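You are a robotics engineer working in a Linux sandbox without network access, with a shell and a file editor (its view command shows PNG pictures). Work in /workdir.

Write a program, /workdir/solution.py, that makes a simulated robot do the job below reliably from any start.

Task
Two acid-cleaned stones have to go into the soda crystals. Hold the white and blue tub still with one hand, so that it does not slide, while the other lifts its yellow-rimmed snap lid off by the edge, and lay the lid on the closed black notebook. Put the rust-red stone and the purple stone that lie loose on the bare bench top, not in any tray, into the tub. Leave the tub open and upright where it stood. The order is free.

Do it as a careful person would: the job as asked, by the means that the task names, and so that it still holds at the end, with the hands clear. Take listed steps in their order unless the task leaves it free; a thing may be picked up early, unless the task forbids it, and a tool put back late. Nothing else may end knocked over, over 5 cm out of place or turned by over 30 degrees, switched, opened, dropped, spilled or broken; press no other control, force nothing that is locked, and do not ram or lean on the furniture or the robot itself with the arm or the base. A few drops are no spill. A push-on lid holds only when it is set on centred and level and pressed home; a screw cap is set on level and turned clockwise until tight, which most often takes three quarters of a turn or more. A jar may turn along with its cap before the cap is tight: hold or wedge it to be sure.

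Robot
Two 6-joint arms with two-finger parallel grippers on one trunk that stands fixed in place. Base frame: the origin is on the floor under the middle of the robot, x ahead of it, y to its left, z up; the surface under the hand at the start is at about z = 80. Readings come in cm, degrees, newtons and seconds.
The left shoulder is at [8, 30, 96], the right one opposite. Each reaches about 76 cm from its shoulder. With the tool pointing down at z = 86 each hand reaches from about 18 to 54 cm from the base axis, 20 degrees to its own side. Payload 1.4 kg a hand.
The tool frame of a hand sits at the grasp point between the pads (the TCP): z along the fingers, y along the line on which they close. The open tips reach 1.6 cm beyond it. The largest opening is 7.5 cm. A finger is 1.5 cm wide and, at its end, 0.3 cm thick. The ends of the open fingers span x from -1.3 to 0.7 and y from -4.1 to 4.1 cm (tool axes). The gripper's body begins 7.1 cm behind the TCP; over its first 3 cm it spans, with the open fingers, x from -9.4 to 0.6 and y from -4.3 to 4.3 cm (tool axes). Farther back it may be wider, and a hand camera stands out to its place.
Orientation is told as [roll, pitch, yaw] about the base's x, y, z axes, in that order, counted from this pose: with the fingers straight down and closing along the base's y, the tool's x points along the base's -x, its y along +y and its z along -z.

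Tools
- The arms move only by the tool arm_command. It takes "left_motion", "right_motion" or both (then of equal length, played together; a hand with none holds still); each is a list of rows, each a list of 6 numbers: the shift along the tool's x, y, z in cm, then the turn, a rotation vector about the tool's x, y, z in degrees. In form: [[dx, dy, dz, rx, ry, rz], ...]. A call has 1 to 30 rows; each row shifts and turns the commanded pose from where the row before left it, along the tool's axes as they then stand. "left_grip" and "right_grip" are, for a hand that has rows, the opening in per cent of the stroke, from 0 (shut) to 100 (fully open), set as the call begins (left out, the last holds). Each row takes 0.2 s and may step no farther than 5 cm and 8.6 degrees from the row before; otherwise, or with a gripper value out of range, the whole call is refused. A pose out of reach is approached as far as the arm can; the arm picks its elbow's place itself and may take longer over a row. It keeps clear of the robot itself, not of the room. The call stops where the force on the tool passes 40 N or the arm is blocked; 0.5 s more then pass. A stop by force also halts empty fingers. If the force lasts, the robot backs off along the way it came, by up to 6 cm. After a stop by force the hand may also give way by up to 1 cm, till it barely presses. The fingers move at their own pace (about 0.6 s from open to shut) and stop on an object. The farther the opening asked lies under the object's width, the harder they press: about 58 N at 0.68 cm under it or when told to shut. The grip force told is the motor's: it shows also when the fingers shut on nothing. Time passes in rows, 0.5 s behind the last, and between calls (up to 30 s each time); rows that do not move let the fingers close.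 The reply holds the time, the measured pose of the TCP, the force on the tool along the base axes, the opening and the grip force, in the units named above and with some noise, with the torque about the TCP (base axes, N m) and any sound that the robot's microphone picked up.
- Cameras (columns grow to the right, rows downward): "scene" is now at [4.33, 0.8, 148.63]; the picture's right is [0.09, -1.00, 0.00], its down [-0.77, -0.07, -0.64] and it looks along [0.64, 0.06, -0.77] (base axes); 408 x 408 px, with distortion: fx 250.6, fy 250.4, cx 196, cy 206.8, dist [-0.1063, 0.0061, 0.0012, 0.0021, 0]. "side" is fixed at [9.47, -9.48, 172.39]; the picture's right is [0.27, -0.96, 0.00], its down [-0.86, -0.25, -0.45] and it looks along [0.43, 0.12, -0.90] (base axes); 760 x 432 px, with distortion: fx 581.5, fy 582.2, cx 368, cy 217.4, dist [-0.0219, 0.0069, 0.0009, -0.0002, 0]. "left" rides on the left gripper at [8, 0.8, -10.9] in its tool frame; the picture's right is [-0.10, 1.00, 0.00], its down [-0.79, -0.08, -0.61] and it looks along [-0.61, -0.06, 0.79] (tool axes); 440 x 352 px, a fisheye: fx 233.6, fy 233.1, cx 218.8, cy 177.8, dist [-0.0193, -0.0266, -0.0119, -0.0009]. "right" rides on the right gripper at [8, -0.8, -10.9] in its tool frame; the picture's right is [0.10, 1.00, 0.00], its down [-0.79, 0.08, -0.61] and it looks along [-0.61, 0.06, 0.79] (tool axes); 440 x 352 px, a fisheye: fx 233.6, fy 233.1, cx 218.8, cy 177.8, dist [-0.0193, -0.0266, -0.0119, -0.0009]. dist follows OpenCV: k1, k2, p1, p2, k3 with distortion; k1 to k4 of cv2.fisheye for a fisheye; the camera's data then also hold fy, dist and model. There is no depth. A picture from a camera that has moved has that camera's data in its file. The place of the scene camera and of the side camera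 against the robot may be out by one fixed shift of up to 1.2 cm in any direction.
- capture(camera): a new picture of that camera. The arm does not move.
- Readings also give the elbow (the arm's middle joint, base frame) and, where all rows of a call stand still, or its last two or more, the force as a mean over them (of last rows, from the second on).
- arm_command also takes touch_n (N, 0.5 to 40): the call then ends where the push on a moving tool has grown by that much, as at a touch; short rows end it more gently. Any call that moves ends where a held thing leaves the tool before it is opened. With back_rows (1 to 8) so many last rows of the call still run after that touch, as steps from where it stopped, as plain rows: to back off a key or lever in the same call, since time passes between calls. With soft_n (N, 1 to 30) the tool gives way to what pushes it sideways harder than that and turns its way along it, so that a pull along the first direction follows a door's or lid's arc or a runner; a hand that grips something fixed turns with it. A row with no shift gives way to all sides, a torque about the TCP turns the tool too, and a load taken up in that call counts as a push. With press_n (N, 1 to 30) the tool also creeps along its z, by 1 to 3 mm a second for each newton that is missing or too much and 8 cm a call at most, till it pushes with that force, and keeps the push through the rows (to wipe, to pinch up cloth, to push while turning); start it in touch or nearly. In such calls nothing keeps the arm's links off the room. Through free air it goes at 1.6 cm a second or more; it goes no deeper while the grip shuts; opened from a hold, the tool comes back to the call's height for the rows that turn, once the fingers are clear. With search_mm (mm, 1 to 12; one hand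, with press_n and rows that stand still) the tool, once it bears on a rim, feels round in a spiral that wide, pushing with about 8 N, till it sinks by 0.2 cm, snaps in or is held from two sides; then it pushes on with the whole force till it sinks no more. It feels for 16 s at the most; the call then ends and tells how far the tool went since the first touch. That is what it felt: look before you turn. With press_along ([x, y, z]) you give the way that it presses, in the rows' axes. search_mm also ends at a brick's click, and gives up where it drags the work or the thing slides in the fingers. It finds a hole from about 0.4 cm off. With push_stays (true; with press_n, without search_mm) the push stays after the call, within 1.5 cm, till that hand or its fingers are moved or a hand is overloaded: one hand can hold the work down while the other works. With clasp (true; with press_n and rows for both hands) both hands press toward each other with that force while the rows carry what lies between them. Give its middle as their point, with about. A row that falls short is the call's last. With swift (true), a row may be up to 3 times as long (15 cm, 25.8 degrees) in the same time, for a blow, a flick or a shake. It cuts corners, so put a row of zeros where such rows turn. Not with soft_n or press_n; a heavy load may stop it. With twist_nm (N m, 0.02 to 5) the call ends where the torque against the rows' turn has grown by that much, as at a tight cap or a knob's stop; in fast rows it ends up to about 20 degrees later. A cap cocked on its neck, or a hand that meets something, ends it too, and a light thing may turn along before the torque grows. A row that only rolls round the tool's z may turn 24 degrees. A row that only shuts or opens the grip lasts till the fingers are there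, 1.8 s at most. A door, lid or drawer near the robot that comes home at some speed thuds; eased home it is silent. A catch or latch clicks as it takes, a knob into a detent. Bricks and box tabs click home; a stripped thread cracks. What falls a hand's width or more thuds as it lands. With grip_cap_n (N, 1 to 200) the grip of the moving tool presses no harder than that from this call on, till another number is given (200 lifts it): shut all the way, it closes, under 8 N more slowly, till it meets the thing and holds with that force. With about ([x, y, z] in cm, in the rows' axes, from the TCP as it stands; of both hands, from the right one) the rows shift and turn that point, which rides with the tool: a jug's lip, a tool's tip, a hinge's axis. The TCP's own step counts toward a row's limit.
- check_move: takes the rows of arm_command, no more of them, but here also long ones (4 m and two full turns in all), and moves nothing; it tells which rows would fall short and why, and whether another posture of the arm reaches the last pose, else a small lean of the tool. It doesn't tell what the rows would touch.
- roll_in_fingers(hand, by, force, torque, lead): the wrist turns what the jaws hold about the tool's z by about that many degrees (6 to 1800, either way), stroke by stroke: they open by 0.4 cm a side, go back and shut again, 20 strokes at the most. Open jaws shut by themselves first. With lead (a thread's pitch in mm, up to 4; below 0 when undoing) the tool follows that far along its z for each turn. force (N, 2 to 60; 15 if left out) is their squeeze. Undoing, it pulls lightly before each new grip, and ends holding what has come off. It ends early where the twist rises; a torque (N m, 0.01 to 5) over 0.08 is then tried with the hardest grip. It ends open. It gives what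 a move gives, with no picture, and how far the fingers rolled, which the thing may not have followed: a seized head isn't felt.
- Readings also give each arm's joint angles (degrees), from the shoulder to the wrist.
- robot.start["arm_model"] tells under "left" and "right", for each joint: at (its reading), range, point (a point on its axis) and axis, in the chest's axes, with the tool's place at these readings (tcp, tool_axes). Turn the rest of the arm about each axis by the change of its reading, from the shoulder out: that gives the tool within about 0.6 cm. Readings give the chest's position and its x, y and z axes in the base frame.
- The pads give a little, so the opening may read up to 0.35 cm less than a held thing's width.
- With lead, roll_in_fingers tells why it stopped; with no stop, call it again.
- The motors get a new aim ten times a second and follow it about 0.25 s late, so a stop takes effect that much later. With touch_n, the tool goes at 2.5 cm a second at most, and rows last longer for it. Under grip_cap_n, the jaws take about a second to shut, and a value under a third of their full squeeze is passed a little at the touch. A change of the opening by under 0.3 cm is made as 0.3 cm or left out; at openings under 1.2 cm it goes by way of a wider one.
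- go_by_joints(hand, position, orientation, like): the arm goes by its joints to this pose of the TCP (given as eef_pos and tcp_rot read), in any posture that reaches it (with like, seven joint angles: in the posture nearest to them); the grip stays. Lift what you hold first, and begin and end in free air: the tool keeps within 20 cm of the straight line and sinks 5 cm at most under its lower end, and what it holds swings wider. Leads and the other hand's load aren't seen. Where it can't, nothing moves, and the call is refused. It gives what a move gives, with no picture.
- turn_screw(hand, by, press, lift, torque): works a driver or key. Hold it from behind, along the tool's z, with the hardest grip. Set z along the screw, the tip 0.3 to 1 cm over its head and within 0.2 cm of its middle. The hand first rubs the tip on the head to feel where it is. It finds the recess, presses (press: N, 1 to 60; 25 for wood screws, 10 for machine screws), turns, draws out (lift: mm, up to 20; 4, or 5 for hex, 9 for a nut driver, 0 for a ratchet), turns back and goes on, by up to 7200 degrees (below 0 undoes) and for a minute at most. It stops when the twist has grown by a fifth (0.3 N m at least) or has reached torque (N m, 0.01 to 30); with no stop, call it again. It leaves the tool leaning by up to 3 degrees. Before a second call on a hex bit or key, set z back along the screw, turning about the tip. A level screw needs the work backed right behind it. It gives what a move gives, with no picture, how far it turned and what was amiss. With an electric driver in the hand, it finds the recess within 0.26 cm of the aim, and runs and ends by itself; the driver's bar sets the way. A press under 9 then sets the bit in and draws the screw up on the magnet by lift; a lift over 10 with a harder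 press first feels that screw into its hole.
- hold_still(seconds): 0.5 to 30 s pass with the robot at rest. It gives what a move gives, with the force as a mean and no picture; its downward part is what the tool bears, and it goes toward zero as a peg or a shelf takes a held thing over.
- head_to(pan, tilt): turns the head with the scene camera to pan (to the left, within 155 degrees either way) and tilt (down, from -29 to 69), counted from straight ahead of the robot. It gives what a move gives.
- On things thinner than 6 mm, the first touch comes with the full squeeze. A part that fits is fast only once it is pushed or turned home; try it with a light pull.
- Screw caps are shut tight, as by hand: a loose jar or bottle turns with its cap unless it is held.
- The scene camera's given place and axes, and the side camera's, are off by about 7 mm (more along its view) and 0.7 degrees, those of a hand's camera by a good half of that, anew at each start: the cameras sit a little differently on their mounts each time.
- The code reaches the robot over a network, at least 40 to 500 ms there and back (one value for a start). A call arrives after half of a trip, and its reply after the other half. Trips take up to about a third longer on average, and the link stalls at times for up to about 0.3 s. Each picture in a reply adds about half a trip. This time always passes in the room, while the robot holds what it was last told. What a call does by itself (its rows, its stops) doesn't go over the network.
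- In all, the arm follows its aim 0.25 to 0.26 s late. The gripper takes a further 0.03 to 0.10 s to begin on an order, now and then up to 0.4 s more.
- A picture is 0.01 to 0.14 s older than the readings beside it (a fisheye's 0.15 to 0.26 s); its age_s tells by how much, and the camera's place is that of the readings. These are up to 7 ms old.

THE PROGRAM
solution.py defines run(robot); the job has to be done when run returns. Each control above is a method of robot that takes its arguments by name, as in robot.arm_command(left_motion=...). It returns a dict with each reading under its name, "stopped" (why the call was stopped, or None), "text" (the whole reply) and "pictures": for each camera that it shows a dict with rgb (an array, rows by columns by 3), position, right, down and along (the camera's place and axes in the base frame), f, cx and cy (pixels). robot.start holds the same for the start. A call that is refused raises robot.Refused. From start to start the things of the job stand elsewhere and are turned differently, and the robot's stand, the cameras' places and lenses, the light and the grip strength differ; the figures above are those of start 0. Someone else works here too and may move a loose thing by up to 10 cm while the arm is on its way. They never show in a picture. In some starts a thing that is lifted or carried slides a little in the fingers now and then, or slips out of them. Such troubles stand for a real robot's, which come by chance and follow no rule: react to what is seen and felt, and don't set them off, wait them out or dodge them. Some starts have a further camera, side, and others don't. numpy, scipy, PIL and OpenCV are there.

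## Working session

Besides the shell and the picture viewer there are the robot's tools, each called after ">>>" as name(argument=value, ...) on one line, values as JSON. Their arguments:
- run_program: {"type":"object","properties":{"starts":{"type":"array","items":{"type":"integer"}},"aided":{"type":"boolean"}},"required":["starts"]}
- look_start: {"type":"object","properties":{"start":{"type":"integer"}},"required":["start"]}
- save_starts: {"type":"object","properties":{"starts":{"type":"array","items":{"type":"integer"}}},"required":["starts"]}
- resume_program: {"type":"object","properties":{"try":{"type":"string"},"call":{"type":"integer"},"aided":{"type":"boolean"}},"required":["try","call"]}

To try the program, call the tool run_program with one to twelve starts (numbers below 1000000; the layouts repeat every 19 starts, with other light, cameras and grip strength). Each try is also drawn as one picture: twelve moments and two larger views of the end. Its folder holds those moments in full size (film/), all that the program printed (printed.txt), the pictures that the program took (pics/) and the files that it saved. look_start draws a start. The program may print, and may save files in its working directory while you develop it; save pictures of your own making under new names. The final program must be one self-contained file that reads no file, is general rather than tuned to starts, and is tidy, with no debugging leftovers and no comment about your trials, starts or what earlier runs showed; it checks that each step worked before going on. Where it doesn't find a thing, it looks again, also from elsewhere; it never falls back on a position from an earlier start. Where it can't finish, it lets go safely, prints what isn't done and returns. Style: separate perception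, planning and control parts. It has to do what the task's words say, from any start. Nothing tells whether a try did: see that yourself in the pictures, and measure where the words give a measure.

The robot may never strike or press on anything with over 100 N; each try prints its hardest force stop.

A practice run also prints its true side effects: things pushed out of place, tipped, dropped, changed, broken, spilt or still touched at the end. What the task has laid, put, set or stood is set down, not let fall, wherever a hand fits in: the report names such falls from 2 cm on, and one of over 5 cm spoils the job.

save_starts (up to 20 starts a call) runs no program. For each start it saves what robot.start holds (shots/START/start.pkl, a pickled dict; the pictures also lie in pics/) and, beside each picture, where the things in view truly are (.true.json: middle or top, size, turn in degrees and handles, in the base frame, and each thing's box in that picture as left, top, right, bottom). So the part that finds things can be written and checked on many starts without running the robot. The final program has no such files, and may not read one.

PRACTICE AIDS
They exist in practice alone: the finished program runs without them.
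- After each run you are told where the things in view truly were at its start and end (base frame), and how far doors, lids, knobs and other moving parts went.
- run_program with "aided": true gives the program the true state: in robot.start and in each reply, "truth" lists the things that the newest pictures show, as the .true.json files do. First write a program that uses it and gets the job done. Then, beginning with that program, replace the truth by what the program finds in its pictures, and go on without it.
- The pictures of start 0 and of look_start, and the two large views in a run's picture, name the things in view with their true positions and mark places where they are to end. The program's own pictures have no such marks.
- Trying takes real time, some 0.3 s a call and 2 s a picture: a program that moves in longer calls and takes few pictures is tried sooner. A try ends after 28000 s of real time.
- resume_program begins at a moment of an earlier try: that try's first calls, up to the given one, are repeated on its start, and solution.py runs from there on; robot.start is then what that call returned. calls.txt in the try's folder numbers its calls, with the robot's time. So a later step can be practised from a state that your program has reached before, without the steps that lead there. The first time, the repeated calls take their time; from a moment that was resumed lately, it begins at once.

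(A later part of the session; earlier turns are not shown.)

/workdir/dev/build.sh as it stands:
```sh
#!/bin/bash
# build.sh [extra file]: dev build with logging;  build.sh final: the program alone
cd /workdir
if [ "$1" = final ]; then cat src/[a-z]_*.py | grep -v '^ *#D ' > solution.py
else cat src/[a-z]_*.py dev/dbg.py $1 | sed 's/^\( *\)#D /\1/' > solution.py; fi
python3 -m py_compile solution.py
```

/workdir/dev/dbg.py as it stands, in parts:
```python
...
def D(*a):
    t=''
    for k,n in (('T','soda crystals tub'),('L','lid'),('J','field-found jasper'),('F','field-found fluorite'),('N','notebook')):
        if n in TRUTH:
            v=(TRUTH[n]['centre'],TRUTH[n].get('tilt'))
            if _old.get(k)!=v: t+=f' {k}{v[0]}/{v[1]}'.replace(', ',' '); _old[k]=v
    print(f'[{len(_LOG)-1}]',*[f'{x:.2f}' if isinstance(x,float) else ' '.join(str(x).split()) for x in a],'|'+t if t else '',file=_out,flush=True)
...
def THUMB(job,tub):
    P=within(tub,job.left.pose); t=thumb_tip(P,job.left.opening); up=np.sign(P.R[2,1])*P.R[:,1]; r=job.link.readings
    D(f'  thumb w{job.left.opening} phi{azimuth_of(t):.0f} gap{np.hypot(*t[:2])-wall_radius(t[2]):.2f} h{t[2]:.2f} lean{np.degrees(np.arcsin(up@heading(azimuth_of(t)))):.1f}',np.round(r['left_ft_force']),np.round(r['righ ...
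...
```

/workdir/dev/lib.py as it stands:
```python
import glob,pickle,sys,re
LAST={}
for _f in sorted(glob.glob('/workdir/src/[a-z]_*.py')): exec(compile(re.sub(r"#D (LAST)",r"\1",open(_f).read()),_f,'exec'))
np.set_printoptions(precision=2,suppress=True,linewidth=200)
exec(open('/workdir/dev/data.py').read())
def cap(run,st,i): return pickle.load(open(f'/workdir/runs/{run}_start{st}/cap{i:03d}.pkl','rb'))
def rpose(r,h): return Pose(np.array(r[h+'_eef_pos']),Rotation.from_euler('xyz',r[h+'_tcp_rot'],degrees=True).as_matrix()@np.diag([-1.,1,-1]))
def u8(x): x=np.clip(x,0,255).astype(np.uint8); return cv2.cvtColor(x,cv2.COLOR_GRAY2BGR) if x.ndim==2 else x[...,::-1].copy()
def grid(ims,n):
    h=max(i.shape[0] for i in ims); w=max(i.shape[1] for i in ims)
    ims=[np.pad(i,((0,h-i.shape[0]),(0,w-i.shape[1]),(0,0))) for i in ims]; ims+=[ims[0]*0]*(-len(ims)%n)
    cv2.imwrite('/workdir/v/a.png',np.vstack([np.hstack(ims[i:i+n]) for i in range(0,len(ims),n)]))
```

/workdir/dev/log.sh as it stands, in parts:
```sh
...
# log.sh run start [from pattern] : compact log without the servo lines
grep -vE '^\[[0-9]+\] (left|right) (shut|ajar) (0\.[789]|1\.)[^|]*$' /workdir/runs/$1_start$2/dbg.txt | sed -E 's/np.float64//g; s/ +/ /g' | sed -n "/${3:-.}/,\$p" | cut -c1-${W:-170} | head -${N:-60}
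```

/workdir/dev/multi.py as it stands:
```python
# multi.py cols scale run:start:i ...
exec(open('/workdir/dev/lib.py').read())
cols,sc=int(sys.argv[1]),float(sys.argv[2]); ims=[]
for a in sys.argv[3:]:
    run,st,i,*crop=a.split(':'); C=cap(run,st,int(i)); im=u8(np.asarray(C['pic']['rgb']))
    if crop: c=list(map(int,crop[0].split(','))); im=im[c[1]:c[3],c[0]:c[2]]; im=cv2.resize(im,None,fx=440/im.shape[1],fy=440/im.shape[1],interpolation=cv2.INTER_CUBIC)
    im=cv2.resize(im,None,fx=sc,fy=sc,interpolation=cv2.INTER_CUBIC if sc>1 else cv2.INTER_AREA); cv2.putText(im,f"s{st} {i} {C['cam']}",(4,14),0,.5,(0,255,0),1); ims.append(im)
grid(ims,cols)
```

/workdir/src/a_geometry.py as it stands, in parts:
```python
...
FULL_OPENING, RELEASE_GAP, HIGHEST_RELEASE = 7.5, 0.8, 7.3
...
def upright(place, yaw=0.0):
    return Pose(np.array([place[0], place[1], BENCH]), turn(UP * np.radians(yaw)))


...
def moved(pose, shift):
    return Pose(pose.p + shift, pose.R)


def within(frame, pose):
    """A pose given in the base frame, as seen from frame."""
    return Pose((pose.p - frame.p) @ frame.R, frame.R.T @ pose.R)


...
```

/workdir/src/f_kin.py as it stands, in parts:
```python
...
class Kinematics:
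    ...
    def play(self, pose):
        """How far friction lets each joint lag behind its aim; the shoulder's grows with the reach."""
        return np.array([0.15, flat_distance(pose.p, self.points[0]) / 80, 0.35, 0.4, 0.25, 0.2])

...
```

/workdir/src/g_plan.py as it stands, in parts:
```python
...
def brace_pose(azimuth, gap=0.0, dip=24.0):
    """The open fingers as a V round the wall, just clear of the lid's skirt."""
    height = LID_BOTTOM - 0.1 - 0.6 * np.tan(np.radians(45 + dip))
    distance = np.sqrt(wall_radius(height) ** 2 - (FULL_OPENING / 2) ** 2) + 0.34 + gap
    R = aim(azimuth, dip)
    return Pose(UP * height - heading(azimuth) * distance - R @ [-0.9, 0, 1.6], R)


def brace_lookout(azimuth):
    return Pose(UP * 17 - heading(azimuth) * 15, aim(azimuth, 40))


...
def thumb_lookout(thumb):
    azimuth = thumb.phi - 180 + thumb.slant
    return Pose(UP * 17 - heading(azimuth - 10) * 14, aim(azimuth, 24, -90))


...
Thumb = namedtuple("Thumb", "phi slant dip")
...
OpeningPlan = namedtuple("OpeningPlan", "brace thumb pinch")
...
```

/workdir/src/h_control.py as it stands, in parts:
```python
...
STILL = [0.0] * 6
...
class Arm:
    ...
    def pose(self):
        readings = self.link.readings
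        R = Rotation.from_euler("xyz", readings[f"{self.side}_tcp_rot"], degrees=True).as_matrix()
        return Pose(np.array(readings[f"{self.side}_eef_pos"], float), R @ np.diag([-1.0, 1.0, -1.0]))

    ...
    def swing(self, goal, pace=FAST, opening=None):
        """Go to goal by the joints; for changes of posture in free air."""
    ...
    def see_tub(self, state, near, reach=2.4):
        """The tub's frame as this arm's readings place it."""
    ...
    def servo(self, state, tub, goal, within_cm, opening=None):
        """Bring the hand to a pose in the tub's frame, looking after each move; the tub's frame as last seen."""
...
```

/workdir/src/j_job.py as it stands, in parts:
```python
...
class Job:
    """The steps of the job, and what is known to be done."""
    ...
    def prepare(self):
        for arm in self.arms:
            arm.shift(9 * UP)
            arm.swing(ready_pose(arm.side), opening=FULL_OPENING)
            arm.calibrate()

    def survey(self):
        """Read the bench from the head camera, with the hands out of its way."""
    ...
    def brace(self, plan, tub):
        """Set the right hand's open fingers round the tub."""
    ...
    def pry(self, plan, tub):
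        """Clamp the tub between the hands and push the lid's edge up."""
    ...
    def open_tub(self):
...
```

>>> run_program(starts=[6,7,13,2], aided=true)

```text
start 6: the program ran to its end; ended at 1568 s after 1641 calls; force stops 0; side effects: none; picture: runs/043_start6/film.png
truly, at the start (base frame, cm): soda crystals tub middle [64.0, 15.7, 85.4], turned 73.0 degrees; field-found jasper middle [58.4, 1.6, 81.4], turned 88.0 degrees; field-found fluorite middle [68.9, -12.8, 81.4], turned 9.0 degrees; notebook middle [57.0, 35.0, 80.6], turned -90.0 degrees; lid middle [64.0, 15.7, 90.6], turned 73.0 degrees; microfibre cloth middle [58.1, -55.1, 80.3], its own corners [[41.5, -38.1, 80.3], [41.3, -70.5, 80.4], [73.6, -71.3, 80.3], [73.8, -39.0, 80.5]], 100% lying open; green stilbite note middle [76.2, 28.4, 80.8], its own corners [[74.0, 31.4, 80.8], [73.9, 25.6, 80.8], [79.1, 26.7, 80.8], [78.8, 30.5, 80.8]], 100% lying open; small bismuth bar middle [75.3, 19.9, 81.2], turned -90.0 degrees; peach stilbite on basalt middle [76.8, 28.2, 82.0], turned -90.0 degrees; red agate geode middle [76.5, 35.5, 81.9], turned -90.0 degrees; nail brush middle [76.0, -41.0, 81.7], turned -80.0 degrees; green bismuth note middle [77.4, 22.0, 80.8], its own corners [[75.1, 24.3, 80.9], [74.6, 20.1, 80.8], [79.8, 19.3, 80.8], [79.6, 24.8, 80.8]], 100% lying open; narrow geode half middle [77.6, 38.2, 81.7], turned -90.0 degrees; bismuth crystal middle [77.2, 20.6, 81.6], turned -90.0 degrees; dark blue dyed geode half middle [76.1, 44.9, 81.7], turned -90.0 degrees; big amethyst cluster middle [76.2, 12.7, 82.9], turned -90.0 degrees
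truly, at the end (base frame, cm): soda crystals tub middle [67.3, 13.4, 85.4], turned 66.0 degrees; field-found jasper middle [58.4, 1.6, 81.4], turned 88.0 degrees; field-found fluorite middle [68.9, -12.8, 81.4], turned 9.0 degrees; notebook middle [57.0, 35.0, 80.6], turned -90.0 degrees; lid middle [67.3, 13.4, 90.6], turned 66.0 degrees; microfibre cloth middle [58.1, -55.1, 80.3], its own corners [[41.5, -38.1, 80.3], [41.3, -70.5, 80.4], [73.6, -71.3, 80.3], [73.8, -39.0, 80.5]], 100% lying open; red agate geode middle [76.5, 35.5, 81.9], turned -90.0 degrees; dark blue dyed geode half middle [76.1, 44.9, 81.7], turned -90.0 degrees; narrow geode half middle [77.7, 38.2, 81.7], turned -90.0 degrees; peach stilbite on basalt middle [76.9, 28.2, 82.0], turned -90.0 degrees; green stilbite note middle [76.2, 28.5, 80.8], its own corners [[74.1, 31.4, 80.8], [73.9, 25.6, 80.8], [79.1, 26.7, 80.8], [78.8, 30.5, 80.8]], 100% lying open; pink geodes note middle [77.5, 45.3, 80.8], its own corners [[74.6, 47.6, 80.8], [75.4, 42.7, 80.8], [79.7, 42.7, 80.8], [80.5, 47.6, 80.8]], 100% lying open; small bismuth bar middle [75.3, 19.9, 81.2], turned -90.0 degrees; teal dyed geode half middle [78.7, 47.2, 81.7], turned -90.0 degrees; nail brush middle [76.0, -41.0, 81.7], turned -80.0 degrees; small grey geode half middle [80.5, 41.9, 81.6], turned -90.0 degrees
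Looking again, as the lid doesn't come loose.
Looking again, as the lid doesn't come loose.
Looking again, as the lid doesn't come loose.
Looking again, as the lid doesn't come loose.
Looking again, as the lid doesn't come loose.
Looking again, as the lid doesn't come loose.
Looking again, as the lid doesn't come loose.
Looking again, as the lid doesn't come loose.
Not done: the lid isn't on the notebook; the rust-red stone isn't in the tub; the purple stone isn't in the tub.

start 7: the program ran to its end; ended at 225 s after 180 calls; force stops 0; side effects: none; picture: runs/043_start7/film.png
truly, at the start (base frame, cm): soda crystals tub middle [39.9, 8.7, 85.4], turned 110.0 degrees; field-found jasper middle [39.1, -8.9, 81.4], turned -33.0 degrees; field-found fluorite middle [46.1, -4.0, 81.4], turned -136.0 degrees; notebook middle [47.0, 40.0, 80.6], turned -90.0 degrees; lid middle [39.9, 8.7, 90.6], turned 110.0 degrees; microfibre cloth middle [48.1, -50.1, 80.3], its own corners [[31.5, -33.1, 80.3], [31.3, -65.5, 80.4], [63.6, -66.3, 80.3], [63.8, -34.0, 80.5]], 100% lying open; nail brush middle [66.0, -36.0, 81.7], turned -80.0 degrees; green stilbite note middle [66.2, 33.4, 80.8], its own corners [[64.0, 36.4, 80.8], [63.9, 30.6, 80.8], [69.1, 31.7, 80.8], [68.8, 35.5, 80.8]], 100% lying open; peach stilbite on basalt middle [66.8, 33.2, 82.0], turned -90.0 degrees; green bismuth note middle [67.4, 27.0, 80.8], its own corners [[65.1, 29.3, 80.9], [64.6, 25.1, 80.8], [69.8, 24.3, 80.8], [69.6, 29.8, 80.8]], 100% lying open; bismuth crystal middle [67.2, 25.6, 81.6], turned -90.0 degrees; red agate geode middle [66.5, 40.5, 81.9], turned -90.0 degrees; big amethyst cluster middle [66.2, 17.7, 82.9], turned -90.0 degrees; alabaster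 slab middle [70.9, 27.0, 81.4], turned -90.0 degrees; long dark amethyst middle [70.5, 20.9, 82.4], turned -90.0 degrees; blue agate slice middle [71.4, 36.5, 81.1], turned -90.0 degrees
truly, at the end (base frame, cm): soda crystals tub middle [41.0, 8.9, 85.4], turned 107.0 degrees; field-found jasper middle [41.7, 10.0, 82.8], turned -15.0 degrees; field-found fluorite middle [43.8, 10.5, 84.9], turned -110.0 degrees; lid middle [47.0, 39.5, 81.8], turned 130.0 degrees; notebook middle [47.0, 40.0, 80.6], turned -90.0 degrees; microfibre cloth middle [48.1, -50.1, 80.3], its own corners [[31.5, -33.1, 80.3], [31.3, -65.5, 80.4], [63.6, -66.3, 80.3], [63.8, -34.0, 80.5]], 100% lying open; peach stilbite on basalt middle [66.8, 33.2, 82.0], turned -90.0 degrees; nail brush middle [66.0, -36.0, 81.7], turned -80.0 degrees; red agate geode middle [66.5, 40.5, 81.9], turned -90.0 degrees; green stilbite note middle [66.2, 33.4, 80.8], its own corners [[64.0, 36.4, 80.8], [63.9, 30.6, 80.8], [69.1, 31.7, 80.8], [68.8, 35.5, 80.8]], 100% lying open; narrow geode half middle [67.6, 43.2, 81.7], turned -90.0 degrees; bismuth crystal middle [67.2, 25.6, 81.6], turned -90.0 degrees; dark blue dyed geode half middle [66.1, 49.9, 81.7], turned -90.0 degrees; green bismuth note middle [67.4, 27.0, 80.8], its own corners [[65.1, 29.3, 80.9], [64.6, 25.1, 80.8], [69.8, 24.3, 80.8], [69.6, 29.8, 80.8]], 100% lying open; wide pink geode half middle [72.2, 43.1, 82.2], turned -90.0 degrees; blue agate slice middle [71.4, 36.5, 81.1], turned -90.0 degrees
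Done.

start 13: the program ran to its end; ended at 363 s after 271 calls; force stops 0; side effects: none; picture: runs/043_start13/film.png
truly, at the start (base frame, cm): soda crystals tub middle [46.9, -0.1, 85.4], turned -171.0 degrees; field-found jasper middle [58.6, -0.6, 81.4], turned 86.0 degrees; field-found fluorite middle [67.3, -2.0, 81.4], turned -122.0 degrees; notebook middle [52.0, 35.0, 80.6], turned -90.0 degrees; microfibre cloth middle [53.1, -55.1, 80.3], its own corners [[36.5, -38.1, 80.3], [36.3, -70.5, 80.4], [68.6, -71.3, 80.3], [68.8, -39.0, 80.5]], 100% lying open; lid middle [46.9, -0.1, 90.6], turned -171.0 degrees; small bismuth bar middle [70.3, 19.9, 81.2], turned -90.0 degrees; nail brush middle [71.0, -41.0, 81.7], turned -80.0 degrees; green bismuth note middle [72.4, 22.0, 80.8], its own corners [[70.1, 24.3, 80.9], [69.6, 20.1, 80.8], [74.8, 19.3, 80.8], [74.6, 24.8, 80.8]], 100% lying open; bismuth crystal middle [72.2, 20.6, 81.6], turned -90.0 degrees; steel pin magnet middle [74.0, -19.0, 81.3], turned -90.0 degrees; big amethyst cluster middle [71.2, 12.7, 82.9], turned -90.0 degrees; blue agate slice middle [76.4, 31.5, 81.1], turned -90.0 degrees; alabaster slab middle [75.9, 22.0, 81.4], turned -90.0 degrees; wide pink geode half middle [77.2, 38.1, 82.2], turned -90.0 degrees; green magnesite note middle [77.3, 23.1, 80.8], its own corners [[74.3, 25.3, 80.9], [75.0, 20.6, 80.8], [79.0, 19.8, 80.8], [79.9, 25.7, 80.8]], 100% lying open
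truly, at the end (base frame, cm): soda crystals tub middle [47.2, -0.3, 85.4], turned -172.0 degrees; field-found jasper middle [58.6, -0.6, 81.4], turned 86.0 degrees; field-found fluorite middle [47.0, -0.5, 82.9], turned -117.0 degrees; lid middle [51.4, 34.1, 81.8], turned -150.0 degrees; notebook middle [52.0, 35.0, 80.6], turned -90.0 degrees; microfibre cloth middle [53.1, -55.1, 80.3], its own corners [[36.5, -38.1, 80.3], [36.3, -70.5, 80.4], [68.6, -71.3, 80.3], [68.8, -39.0, 80.5]], 100% lying open; nail brush middle [71.0, -41.0, 81.7], turned -80.0 degrees; teal dyed geode half middle [73.7, 47.2, 81.7], turned -90.0 degrees; small bismuth bar middle [70.3, 19.9, 81.2], turned -90.0 degrees; small grey geode half middle [75.4, 41.9, 81.6], turned -90.0 degrees; wide pink geode half middle [77.2, 38.1, 82.2], turned -90.0 degrees; green bismuth note middle [72.4, 22.0, 80.8], its own corners [[70.1, 24.3, 80.9], [69.6, 20.1, 80.8], [74.8, 19.3, 80.8], [74.6, 24.8, 80.8]], 100% lying open; bismuth crystal middle [72.2, 20.6, 81.6], turned -90.0 degrees
Looking again, as the rust-red stone isn't where it was seen.
Looking again, as the rust-red stone isn't where it was seen.
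Looking again, as the rust-red stone isn't where it was seen.
Looking again, as the rust-red stone isn't where it was seen.
Looking again, as no stone is found on the bench.
Looking again, as the rust-red stone isn't where it was seen.
Not done: the rust-red stone isn't in the tub.

start 2: the program ran to its end; ended at 405 s after 303 calls; force stops 0; side effects: none; picture: runs/043_start2/film.png
truly, at the start (base frame, cm): soda crystals tub middle [42.9, -0.4, 85.4], turned 160.0 degrees; field-found jasper middle [56.8, -21.0, 81.4], turned -24.0 degrees; field-found fluorite middle [57.6, 2.6, 81.4], turned 76.0 degrees; notebook middle [47.0, 30.0, 80.6], turned -90.0 degrees; red agate geode middle [66.5, 30.5, 81.9], turned -90.0 degrees; green stilbite note middle [66.2, 23.4, 80.8], its own corners [[64.0, 26.4, 80.8], [63.9, 20.6, 80.8], [69.1, 21.7, 80.8], [68.8, 25.5, 80.8]], 100% lying open; dark blue dyed geode half middle [66.1, 39.9, 81.7], turned -90.0 degrees; peach stilbite on basalt middle [66.8, 23.2, 82.0], turned -90.0 degrees; narrow geode half middle [67.6, 33.2, 81.7], turned -90.0 degrees; lid middle [42.9, -0.4, 90.6], turned 160.0 degrees; pink geodes note middle [67.5, 40.3, 80.8], its own corners [[64.6, 42.6, 80.8], [65.4, 37.7, 80.8], [69.7, 37.7, 80.8], [70.5, 42.6, 80.8]], 100% lying open; steel pin magnet middle [69.0, -24.0, 81.3], turned -90.0 degrees; green bismuth note middle [67.4, 17.0, 80.8], its own corners [[65.1, 19.3, 80.9], [64.6, 15.1, 80.8], [69.8, 14.3, 80.8], [69.6, 19.8, 80.8]], 100% lying open; nail brush middle [66.0, -46.0, 81.7], turned -80.0 degrees; teal dyed geode half middle [68.7, 42.2, 81.7], turned -90.0 degrees; bismuth crystal middle [67.2, 15.6, 81.6], turned -90.0 degrees
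truly, at the end (base frame, cm): soda crystals tub middle [43.9, -0.7, 85.4], turned 163.0 degrees; field-found jasper middle [44.0, 0.0, 82.7], turned 6.0 degrees; field-found fluorite middle [42.3, -2.6, 83.2], turned 72.0 degrees; lid middle [46.8, 29.4, 81.8], turned -178.0 degrees; notebook middle [46.9, 30.0, 80.6], turned -90.0 degrees; dark blue dyed geode half middle [66.1, 39.9, 81.7], turned -90.0 degrees; red agate geode middle [66.5, 30.5, 81.9], turned -90.0 degrees; narrow geode half middle [67.6, 33.2, 81.7], turned -90.0 degrees; nail brush middle [66.0, -46.0, 81.7], turned -80.0 degrees; teal dyed geode half middle [68.7, 42.2, 81.7], turned -90.0 degrees; pink geodes note middle [67.5, 40.3, 80.8], its own corners [[64.6, 42.6, 80.8], [65.4, 37.7, 80.8], [69.7, 37.7, 80.8], [70.5, 42.6, 80.8]], 100% lying open; round desert rose middle [65.5, 51.0, 82.7], turned -90.0 degrees; small grey geode half middle [70.4, 36.9, 81.6], turned -90.0 degrees; peach stilbite on basalt middle [66.8, 23.2, 82.0], turned -90.0 degrees; green stilbite note middle [66.2, 23.4, 80.8], its own corners [[64.0, 26.4, 80.8], [63.9, 20.6, 80.8], [69.1, 21.7, 80.8], [68.8, 25.5, 80.8]], 100% lying open; wide pink geode half middle [72.2, 33.1, 82.2], turned -90.0 degrees
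Looking again, as the left hand has lost the purple stone.
Looking again, as the purple stone isn't where it was seen.
Looking again, as the right hand has lost the purple stone.
Looking again, as the purple stone isn't where it was seen.
Done.
```

```bash
cd /workdir && sed -E 's/np.float64//g; s/ +/ /g' runs/043_start6/dbg.txt | cut -c1-170 | sed -n '3,48p'
```

```text
[2] scene 0.84 foot [64.08 14.89] nb [56.5 33.25] lid None rust [58.37 0.9 ] 0.99 purp [ 68.48 -13.44] 0.97 purp [ 43.88 -39.08] 0.75 purp [ 72.54 -38.49] 0.72 purp [ 69.
[3] left shut 1.00 foot [64.79 16.27 79.92] tilt [-2.95 -2.2 ] tcp [-4.98 12.49 16.62] 
[4] right shut 0.99 foot [63.95 16.29 79.43] tilt [ 1.86 -0.44] tcp [ -6.06 -15.41 17.04] 
[4] OpeningPlan(brace=64, thumb=Thumb(phi=76, slant=45, dip=8), pinch=Pinch(phi=108, dip=8)) 
[5] right shut 0.98 foot [64.28 16.59 79.73] tilt [ 1.75 -0.91] tcp [-4.68 -9.38 8.14] 
[6] right shut 0.98 foot [64.17 16.59 79.79] tilt [ 2.02 -0.65] tcp [-3.18 -6.62 8.32] 
[7] right shut 0.98 foot [64.16 16.57 79.84] tilt [ 2.03 -0.6 ] tcp [-2.8 -5.57 8.3 ] 
[8] left shut 0.80 foot [65.61 14.13 80.57] tilt [-4.41 -0.27] tcp [ 1.51 11.8 9.05] 
[9] left shut 0.97 foot [64.33 15.19 80.81] tilt [-3.95 -0.61] tcp [3.02 8.86 8.86] 
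[10] left shut 0.99 foot [64.18 15.47 80.79] tilt [-3.84 -0.86] tcp [1.8 9.46 8.17] 
[11] left shut 0.99 foot [63.99 15.09 80.78] tilt [-3.81 -0.76] tcp [1.72 8.62 9.67] 
[12] left shut 0.98 foot [63.9 15.08 80.72] tilt [-3.73 -0.62] tcp [1.4 7.88 9.06] 
[13] left shut 0.98 foot [63.86 15.05 80.91] tilt [-3.84 -0.52] tcp [1.14 7.03 8.54] 
[14] left shut 1.00 foot [63.9 15.09 80.91] tilt [-3.78 -0.56] tcp [1.23 7.07 9.52] 
[15] left shut 0.99 foot [63.86 15.15 80.71] tilt [-3.64 -0.58] tcp [1.36 7.08 9.76] 
[16] left shut 0.98 foot [63.52 14.57 80.77] tilt [-3.75 -0.45] tcp [1.46 6.83 9.49] | T[63.8 15.7 85.4]/0 L[63.8 15.7 90.6]/0
[16] thumb w0.07 phi73 gap-0.13 h9.17 lean8.1 [2. 7. 0.] [-3. -7. 1.] 
[17] left shut 0.94 foot [63.4 14.28 80.94] tilt [-4.71 -1.35] tcp [1.6 6.77 9.22] | T[63.8 15.8 85.5]/2 L[63.7 15.7 90.7]/2
[17] thumb w0.07 phi71 gap-0.15 h8.93 lean9.7 [ 1. 12. 2.] [ -8. -15. 2.] 
[17] pried 17.00 2.50 | L[63.7 15.6 90.8]/2
[18] left shut 0.98 foot [63.92 15.52 80.62] tilt [-3.67 -0.86] tcp [ 2.43 9.14 10.62] | T[63.8 15.7 85.4]/0 L[63.8 15.7 90.6]/0
[19] right shut 0.97 foot [64.25 16.28 79.91] tilt [ 1.94 -0.48] tcp [-3.34 -6.37 7.53] 
[20] right shut 0.97 foot [64.24 16.28 79.88] tilt [ 1.81 -0.7 ] tcp [-3.22 -6.52 8.56] 
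[21] right shut 0.99 foot [64.16 16.76 79.82] tilt [ 2.11 -0.71] tcp [-2.41 -6.19 9.17] | T[64.0 15.9 85.4]/0 L[64.0 15.9 90.6]/0
[22] right shut 0.94 foot [64.22 16.74 79.83] tilt [ 2.18 -0.38] tcp [-2.88 -5.6 7.69] 
[23] right shut 0.99 foot [64.24 16.76 79.84] tilt [ 1.89 -0.43] tcp [-2.65 -5.61 8.17] 
[24] left shut 1.00 foot [64.18 15.66 80.57] tilt [-3.74 -0.93] tcp [1.66 9.76 9.3 ] 
[25] left shut 0.93 foot [64.02 15.25 80.77] tilt [-3.72 -0.85] tcp [1.39 8.54 8.26] 
[26] left shut 0.98 foot [63.99 15.25 80.81] tilt [-3.8 -0.68] tcp [1.5 7.88 9.22] 
[27] left shut 0.99 foot [63.94 15.26 80.88] tilt [-3.83 -0.58] tcp [1.16 7.09 8.91] 
[28] left shut 0.98 foot [63.52 14.54 80.81] tilt [-3.75 -0.32] tcp [1.39 6.81 9.03] | T[63.9 15.8 85.4]/0 L[63.9 15.8 90.6]/0
[28] thumb w0.15 phi73 gap-0.15 h8.66 lean7.5 [ 3. 9. -1.] [-3. -8. 0.] 
[29] left shut 0.92 foot [63.35 13.9 80.91] tilt [-3.8 0.02] tcp [1.34 6.83 8.69] 
[29] thumb w0.15 phi74 gap-0.13 h8.31 lean6.8 [ 9. 17. -2.] [ -3. -15. 2.] 
[29] pried 21.00 2.50 | L[63.9 15.8 90.7]/0
[30] left shut 1.00 foot [64.09 15.61 80.62] tilt [-3.64 -0.85] tcp [ 2.27 9.13 10.92] | L[63.9 15.8 90.6]/0
[31] right shut 1.00 foot [64.42 16.34 79.93] tilt [ 1.57 -0.84] tcp [-3.49 -6.07 8.01] 
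[32] right shut 0.97 foot [64.36 16.38 79.92] tilt [ 1.84 -0.69] tcp [-3.1 -6.69 8.75] 
[33] right shut 0.99 foot [64.14 16.77 79.83] tilt [ 2.03 -0.45] tcp [-2.37 -6.2 8.86] | T[64.0 15.9 85.4]/0 L[64.0 15.9 90.6]/0
[34] right shut 0.98 foot [64.14 16.76 79.81] tilt [ 2.29 -0.25] tcp [-2.73 -5.5 8.22] 
[35] left shut 1.00 foot [64.19 15.73 80.6 ] tilt [-3.78 -0.88] tcp [1.75 9.68 8.81] 
[36] left shut 0.95 foot [63.98 15.28 80.78] tilt [-3.7 -0.95] tcp [1.42 8.67 8.19] 
[37] left shut 0.99 foot [63.97 15.32 80.79] tilt [-3.77 -0.73] tcp [1.53 7.8 9.73] 
[38] left shut 0.99 foot [63.95 15.56 80.63] tilt [-3.65 -0.65] tcp [1.58 7.78 9.66] 
[39] left shut 0.99 foot [63.85 15.26 80.77] tilt [-3.77 -0.6 ] tcp [1.2 7.39 8.73] 
[40] left shut 0.99 foot [63.86 15.26 80.87] tilt [-3.83 -0.54] tcp [1.15 7.06 8.65] 
```

```bash
cd /workdir && grep -E "thumb w|pried|Plan|SHORT|STOP" runs/043_start6/dbg.txt | sed -E 's/np.float64//g; s/ +/ /g; s/OpeningPlan//' | cut -c1-130 | head -44; python3 dev/multi.py 3 0.9 043:6:29:100,60,340,252 038:6:44:100,60,340,252 038:1:14:100,60,340,252
```

```text
[4] (brace=64, thumb=Thumb(phi=76, slant=45, dip=8), pinch=Pinch(phi=108, dip=8)) 
[16] thumb w0.07 phi73 gap-0.13 h9.17 lean8.1 [2. 7. 0.] [-3. -7. 1.] 
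[17] thumb w0.07 phi71 gap-0.15 h8.93 lean9.7 [ 1. 12. 2.] [ -8. -15. 2.] 
[17] pried 17.00 2.50 | L[63.7 15.6 90.8]/2
[28] thumb w0.15 phi73 gap-0.15 h8.66 lean7.5 [ 3. 9. -1.] [-3. -8. 0.] 
[29] thumb w0.15 phi74 gap-0.13 h8.31 lean6.8 [ 9. 17. -2.] [ -3. -15. 2.] 
[29] pried 21.00 2.50 | L[63.9 15.8 90.7]/0
[42] thumb w0.18 phi77 gap-0.10 h8.31 lean6.6 [ 2. 10. -2.] [ -6. -12. 1.] 
[43] thumb w0.15 phi81 gap0.23 h8.57 lean7.5 [ 5. 19. -2.] [ 1. -14. 3.] 
[43] pried 25.00 2.50 | T[64.1 15.7 85.4]/0 L[64.1 15.7 90.6]/0
[55] thumb w0.18 phi77 gap-0.12 h8.48 lean6.1 [ 3. 10. -2.] [ 3. -7. 1.] 
[56] thumb w0.18 phi84 gap0.23 h8.16 lean4.3 [ 8. 20. -2.] [ -8. -20. 1.] 
[56] pried 25 2.50 | T[64.2 15.6 85.4]/0
[60] (brace=64, thumb=Thumb(phi=76, slant=45, dip=8), pinch=Pinch(phi=108, dip=8)) 
[68] thumb w0.11 phi76 gap-0.11 h8.37 lean6.5 [ 3. 11. -1.] [-1. -9. 1.] 
[69] thumb w0.11 phi83 gap0.18 h7.99 lean5.1 [ 9. 19. -4.] [ -6. -18. 3.] 
[69] pried 25 2.50 | T[64.3 15.5 85.4]/1 L[64.4 15.5 90.7]/1
[80] thumb w0.07 phi75 gap-0.12 h8.56 lean7.1 [ 0. 10. -0.] [ -5. -10. 2.] 
[81] thumb w0.07 phi83 gap0.25 h8.37 lean5.8 [ 6. 20. -1.] [-15. -23. 2.] 
[81] pried 25 2.50 | T[64.5 15.6 85.4]/0 L[64.5 15.6 90.6]/0
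[94] thumb w0.04 phi77 gap-0.10 h8.65 lean6.8 [ 3. 11. -1.] [ 0. -8. 2.] 
[95] thumb w0.04 phi77 gap-0.16 h8.52 lean6.3 [ 2. 20. -1.] [-15. -25. 1.] 
[95] pried 25 2.50 | L[64.6 15.7 90.6]/0
[106] thumb w0.15 phi77 gap-0.10 h8.36 lean6.3 [ 8. 10. -2.] [ -6. -11. 0.] 
[107] thumb w0.11 phi84 gap0.26 h8.32 lean5.6 [ 5. 19. -0.] [ -5. -19. 1.] 
[107] pried 25 2.50 | T[64.7 15.4 85.4]/0 L[64.7 15.4 90.6]/0
[111] (brace=64, thumb=Thumb(phi=76, slant=55, dip=8), pinch=Pinch(phi=108, dip=8)) 
[119] thumb w0.11 phi78 gap-0.18 h8.50 lean6.0 [ 3. 10. -2.] [-10. -12. 1.] 
[120] thumb w0.07 phi79 gap-0.14 h8.19 lean5.5 [ 4. 19. -1.] [ -9. -18. 1.] 
[120] pried 25 2.50 | T[64.7 15.4 85.4]/0 L[64.7 15.4 90.6]/0
[132] thumb w0.18 phi77 gap-0.15 h8.57 lean7.0 [ 6. 12. -1.] [ -4. -10. 1.] 
[133] thumb w0.18 phi81 gap-0.11 h8.29 lean6.7 [ 9. 21. -1.] [ -8. -21. 1.] 
[133] pried 25 2.50 | T[64.8 15.2 85.5]/1 L[64.7 15.0 90.7]/1
[144] thumb w0.15 phi75 gap-0.20 h8.34 lean7.0 [ 3. 10. 0.] [-10. -13. 1.] 
[145] thumb w0.15 phi77 gap-0.17 h8.15 lean7.8 [ 2. 19. 1.] [ -4. -18. 3.] 
[145] pried 25 2.50 | T[64.7 15.4 85.4]/0 L[64.7 15.4 90.7]/0
[157] thumb w0.11 phi75 gap-0.18 h8.57 lean6.7 [ 3. 10. -0.] [-0. -8. 2.] 
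[158] thumb w0.11 phi75 gap-0.21 h8.49 lean7.1 [ 6. 20. 0.] [ -1. -15. 1.] 
[158] pried 25 2.50 | T[64.7 15.5 85.5]/1 L[64.7 15.4 90.7]/1
[162] (brace=64, thumb=Thumb(phi=76, slant=45, dip=12), pinch=Pinch(phi=108, dip=8)) 
[170] thumb w0.15 phi75 gap-0.15 h8.93 lean6.6 [ 2. 10. 0.] [-11. -14. 0.] 
[171] thumb w0.15 phi77 gap-0.17 h8.67 lean6.5 [ 8. 19. -1.] [ -4. -18. 3.] 
[171] pried 25 2.50 | T[65.0 15.4 85.5]/2 L[64.9 15.2 90.8]/2
[183] thumb w0.07 phi77 gap-0.09 h8.74 lean6.6 [ 8. 12. -1.] [ -3. -10. 1.] 
```

View /workdir/v/a.png

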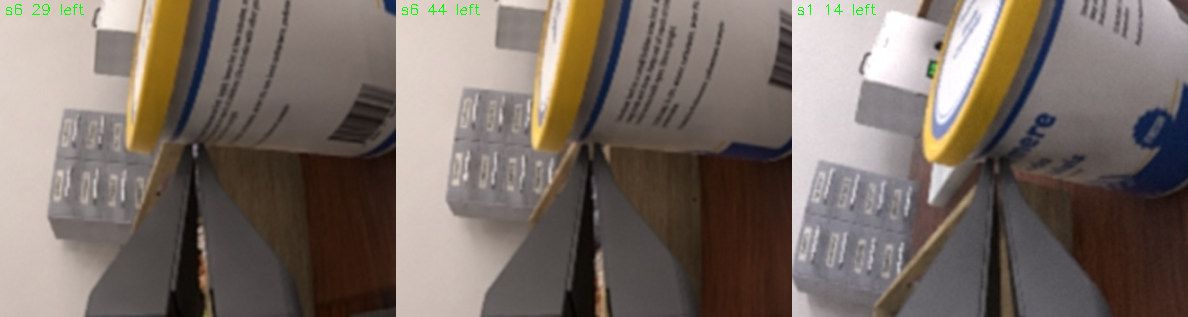

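```bash
cd /workdir && cat > dev/x.py <<'E'
def spread(self):
    left=self.left; tub=left.see_tub('shut',self.T); opening, upward = 0.06, np.sign(left.pose.R[2, 1]); q0=left.joints
    for wider in (0.6, 1.05, 1.45, 1.8, 2.15, 2.5,3.0):
        left.play([[0.0, float(upward * (wider - opening) / 4), 0.0, 0.0, 0.0, 0.0]] * 2 + [STILL] * 3, wider)
        opening = wider
        tub=left.see_tub('ajar',tub); P=within(tub,left.pose); u=P.p+P.R@[0.7,upward*(left.opening/2+0.3),1.6]
        D('SP',wider,f'upper r{np.hypot(*u[:2]):.2f} h{u[2]:.2f}',self.link.readings['left_grip_force'],(left.joints-q0).round(1)); THUMB(self,tub)
        if "pop" in self.link.sounds: break
    D('pried',self.link.sounds); self.n=getattr(self,'n',0)+1
    if self.n==2 or 'pop' in self.link.sounds: raise SystemExit
Job.spread_thumb=spread
_ch=Job.clamp_holds
def ch(self,c,t,tub): self.T=tub; return _ch(self,c,t,tub)
Job.clamp_holds=ch
def run(robot):
    job=Job(robot); job.prepare(); job.survey()
    try: job.open_tub()
    except SystemExit: pass
E
dev/build.sh dev/x.py; grep -n "head_to" runs/043_start6/calls.txt | head -2
```

```text
9:9 13.0 s head_to
218:218 210.4 s head_to
```

>>> run_program(starts=[6], aided=true)

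```text
start 6: the program ran to its end; ended at 125 s after 135 calls; force stops 0; side effects: none; picture: runs/044_start6/film.png
truly, at the start (base frame, cm): soda crystals tub middle [64.0, 15.7, 85.4], turned 73.0 degrees; field-found jasper middle [58.4, 1.6, 81.4], turned 88.0 degrees; field-found fluorite middle [68.9, -12.8, 81.4], turned 9.0 degrees; notebook middle [57.0, 35.0, 80.6], turned -90.0 degrees; lid middle [64.0, 15.7, 90.6], turned 73.0 degrees; microfibre cloth middle [58.1, -55.1, 80.3], its own corners [[41.5, -38.1, 80.3], [41.3, -70.5, 80.4], [73.6, -71.3, 80.3], [73.8, -39.0, 80.5]], 100% lying open; green stilbite note middle [76.2, 28.4, 80.8], its own corners [[74.0, 31.4, 80.8], [73.9, 25.6, 80.8], [79.1, 26.7, 80.8], [78.8, 30.5, 80.8]], 100% lying open; small bismuth bar middle [75.3, 19.9, 81.2], turned -90.0 degrees; peach stilbite on basalt middle [76.8, 28.2, 82.0], turned -90.0 degrees; red agate geode middle [76.5, 35.5, 81.9], turned -90.0 degrees; nail brush middle [76.0, -41.0, 81.7], turned -80.0 degrees; green bismuth note middle [77.4, 22.0, 80.8], its own corners [[75.1, 24.3, 80.9], [74.6, 20.1, 80.8], [79.8, 19.3, 80.8], [79.6, 24.8, 80.8]], 100% lying open; narrow geode half middle [77.6, 38.2, 81.7], turned -90.0 degrees; bismuth crystal middle [77.2, 20.6, 81.6], turned -90.0 degrees; dark blue dyed geode half middle [76.1, 44.9, 81.7], turned -90.0 degrees; big amethyst cluster middle [76.2, 12.7, 82.9], turned -90.0 degrees
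truly, at the end (base frame, cm): soda crystals tub middle [63.6, 15.7, 85.4], turned 77.0 degrees; field-found jasper middle [58.4, 1.6, 81.4], turned 88.0 degrees; field-found fluorite middle [68.9, -12.8, 81.4], turned 9.0 degrees; lid middle [63.6, 15.7, 90.6], turned 77.0 degrees; small bismuth bar middle [75.3, 19.9, 81.2], turned -90.0 degrees; peach stilbite on basalt middle [76.8, 28.2, 82.0], turned -90.0 degrees; green stilbite note middle [76.2, 28.4, 80.8], its own corners [[74.0, 31.4, 80.8], [73.9, 25.6, 80.8], [79.1, 26.7, 80.8], [78.8, 30.5, 80.8]], 100% lying open; green bismuth note middle [77.4, 22.0, 80.8], its own corners [[75.1, 24.3, 80.9], [74.6, 20.1, 80.8], [79.8, 19.3, 80.8], [79.6, 24.8, 80.8]], 100% lying open; bismuth crystal middle [77.2, 20.6, 81.6], turned -90.0 degrees; big amethyst cluster middle [76.2, 12.7, 82.9], turned -90.0 degrees; notebook middle [57.0, 35.0, 80.6], turned -90.0 degrees; red agate geode middle [76.5, 35.5, 81.9], turned -90.0 degrees; alabaster slab middle [80.9, 22.0, 81.4], turned -90.0 degrees; long dark amethyst middle [80.5, 15.9, 82.4], turned -90.0 degrees; green magnesite note middle [82.3, 23.1, 80.8], its own corners [[79.3, 25.3, 80.9], [80.0, 20.6, 80.8], [84.0, 19.8, 80.8], [84.9, 25.7, 80.8]], 100% lying open; blue agate slice middle [81.4, 31.5, 81.1], turned -90.0 degrees
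```

```bash
cd /workdir && grep -E "thumb w|pried|SP|SHORT|STOP" runs/044_start6/dbg.txt | sed -E 's/np.float64//g; s/ +/ /g; s/OpeningPlan//; s/\[ /[/g' | awk '/SP/{a=$0; next} {print a, $0; a=""}' | cut -c1-180
```

```text
 [14] thumb w0.22 phi73 gap-0.11 h8.75 lean7.9 [4. 8. -2.] [-3. -6. 0.] 
 [15] thumb w0.18 phi71 gap-0.20 h8.63 lean8.5 [-0. 11. 0.] [-8. -14. 2.] 
[17] SP 0.60 upper r5.58 h9.87 0.00 [0. 0. 0. -1. 0. 0.5]  [17] thumb w0.59 phi74 gap-0.04 h8.75 lean8.5 [3. 13. -1.] [-7. -13. 2.] 
[18] SP 1.05 upper r5.59 h10.09 0.10 [0. 0. -0.3 0.4 0.2 0. ]  [18] thumb w1.07 phi73 gap-0.08 h8.51 lean7.8 [5. 14. -1.] [-9. -14. 0.] 
[19] SP 1.45 upper r5.62 h10.29 0.00 [0. 0. -0.4 0.4 0.3 0. ]  [19] thumb w1.44 phi74 gap-0.10 h8.36 lean7.6 [2. 12. -2.] [-8. -14. 2.] 
[20] SP 1.80 upper r5.74 h10.36 0.10 [0. -0.1 -0.4 0.5 0.4 0. ]  [20] thumb w1.81 phi74 gap-0.05 h8.08 lean8.1 [2. 13. -1.] [-7. -14. 2.] 
[21] SP 2.15 upper r5.80 h10.36 0.10 [0. -0.1 -0.4 0.5 0.5 0. ]  [21] thumb w2.07 phi74 gap-0.04 h7.84 lean8.7 [3. 13. -2.] [-8. -13. 1.] 
[22] SP 2.50 upper r5.94 h10.40 0.00 [0. -0.1 -1. 1.7 0.5 -0.5]  [22] thumb w2.44 phi74 gap-0.03 h7.56 lean9.9 [1. 12. -2.] [-1. -11. 2.] 
[23] SP 3.00 upper r6.00 h11.15 0.00 [0.1 -0.1 -1.6 1.9 0.7 0. ]  [23] thumb w2.92 phi72 gap-0.06 h7.84 lean9.5 [3. 12. -1.] [-6. -13. 0.] 
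 [23] pried 
 [33] thumb w0.07 phi74 gap-0.13 h8.78 lean7.3 [5. 8. 0.] [1. -6. 0.] 
 [34] thumb w0.07 phi74 gap-0.16 h8.36 lean8.0 [6. 15. -1.] [-2. -13. 1.] 
[36] SP 0.60 upper r5.57 h9.44 0.10 [0.1 0. 0. -0.5 0.1 0.3]  [36] thumb w0.55 phi76 gap-0.01 h8.35 lean8.0 [6. 16. -2.] [-3. -14. 1.] 
[37] SP 1.05 upper r5.62 h9.91 0.10 [0.1 -0.1 -0.4 0.3 0.1 0.1]  [37] thumb w1.04 phi77 gap-0.02 h8.36 lean7.4 [2. 15. -0.] [-3. -13. 1.] 
[38] SP 1.45 upper r5.66 h10.03 0.10 [0.1 -0.1 -0.8 1.9 0.2 -1.5]  [38] thumb w1.41 phi77 gap0.01 h8.13 lean6.2 [4. 16. -2.] [-4. -14. 1.] 
[39] SP 1.80 upper r5.70 h10.33 0.10 [0.1 -0.1 -0.8 0.7 0.2 -0.8]  [39] thumb w1.78 phi76 gap-0.03 h8.07 lean6.9 [6. 15. -2.] [-3. -14. 1.] 
[40] SP 2.15 upper r5.72 h10.33 0.00 [0.1 -0.1 -1.2 2.5 0.2 -1.9]  [40] thumb w2.15 phi78 gap-0.01 h7.72 lean6.1 [8. 16. -3.] [-3. -15. 1.] 
[41] SP 2.50 upper r5.78 h10.36 0.00 [0.1 -0.2 -1.1 2.5 0.3 -1.9]  [41] thumb w2.41 phi78 gap-0.00 h7.51 lean6.5 [5. 16. -4.] [-3. -14. 1.] 
[42] SP 3.00 upper r5.89 h10.40 0.10 [0.1 -0.2 -1.5 4. 0.4 -2.7]  [42] thumb w3.0 phi80 gap0.03 h7.01 lean6.4 [4. 16. -3.] [-3. -15. 1.] 
 [42] pried 
```

```bash
cd /workdir && cat > dev/x.py <<'E'
SLANT=30
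_sp=Job.spread_thumb
def spread(self):
    _sp(self); THUMB(self,self.left.see_tub('ajar',self.T))
Job.spread_thumb=spread
_ch=Job.clamp_holds
def ch(self,c,t,tub): self.T=tub; return _ch(self,c,t,tub)
Job.clamp_holds=ch
def run(robot):
    self=Job(robot); self.prepare(); self.survey()
    left, right, foot = self.left, self.right, self.scene.foot
    plan=OpeningPlan(92,Thumb(92,SLANT,8),None)
    right.swing(moved(brace_lookout(plan.brace), foot), opening=FULL_OPENING)
    left.swing(moved(thumb_lookout(plan.thumb), foot), opening=0.15)
    tub, braced = (arm.see_tub('shut', upright(foot), 5.5) for arm in self.arms)
    braced = right.servo('shut', braced, brace_pose(plan.brace, 4.0), 1.5)
    for f in (6,10,14,19):
        self.clamp_force=f
        braced=self.brace(plan,braced); tub=self.pry(plan,tub)
        if self.lid_loose: break
E
dev/build.sh dev/x.py; grep -h -B1 "pried heard" runs/03[2-8]_start*/dbg.txt runs/043_start*/dbg.txt | grep -E "thumb|pried" | sed -E 's/\|.*//; s/\[[0-9]+\] +//; s/ +/ /g' | paste - - | cut -c1-120 | tail -22
```

```text
pried heard: pop 15 1.25 	pried heard: pop 15 1.60 
pried heard: pop 22 0.90 	pried heard: pop 15 1.95 
pried heard: pop 15 1.60 	pried heard: pop 15 1.25 
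thumb w0.15 phi83 gap0.02 h8.85 lean7.0 [ 5. 14. 0.] [ -1. -14. 2.] 	pried heard: pop 17 1.45 
thumb w0.21 phi92 gap0.00 h8.51 lean6.7 [-1. 15. 1.] [ 2. -14. 0.] 	pried heard: pop 17 1.80 
thumb w0.19 phi90 gap0.00 h8.71 lean7.5 [-1. 14. 1.] [ 3. -14. -0.] 	pried heard: pop 17 1.80 
thumb w0.15 phi92 gap0.13 h8.59 lean7.0 [ 0. 16. -1.] [ -2. -19. 2.] 	pried heard: pop 17 1.80 
thumb w0.1 phi90 gap0.02 h8.79 lean8.0 [ 1. 16. 1.] [ -3. -18. 1.] 	pried heard: pop 17 1.45 
thumb w0.1 phi94 gap0.04 h8.71 lean5.9 [-0. 14. -4.] [ -4. -16. 0.] 	pried heard: pop 17 1.80 
thumb w0.15 phi84 gap-0.10 h8.77 lean7.1 [ 4. 14. -3.] [ -2. -15. 2.] 	pried heard: pop 17 1.80 
thumb w0.22 phi98 gap-0.83 h9.01 lean4.2 [-1. 13. 2.] [ -2. -15. -0.] 	pried heard: pop 17 1.45 
thumb w0.21 phi92 gap-0.05 h8.73 lean6.5 [ 0. 17. -1.] [ 2. -17. 0.] 	pried heard: pop 21.00 1.45 
thumb w0.04 phi90 gap-0.01 h8.75 lean7.5 [ 1. 14. -2.] [ -2. -12. -0.] 	pried heard: pop 17.00 1.45 
thumb w0.15 phi92 gap0.11 h8.70 lean6.2 [ 0. 14. -2.] [ -1. -15. 1.] 	pried heard: pop 17.00 2.50 
```

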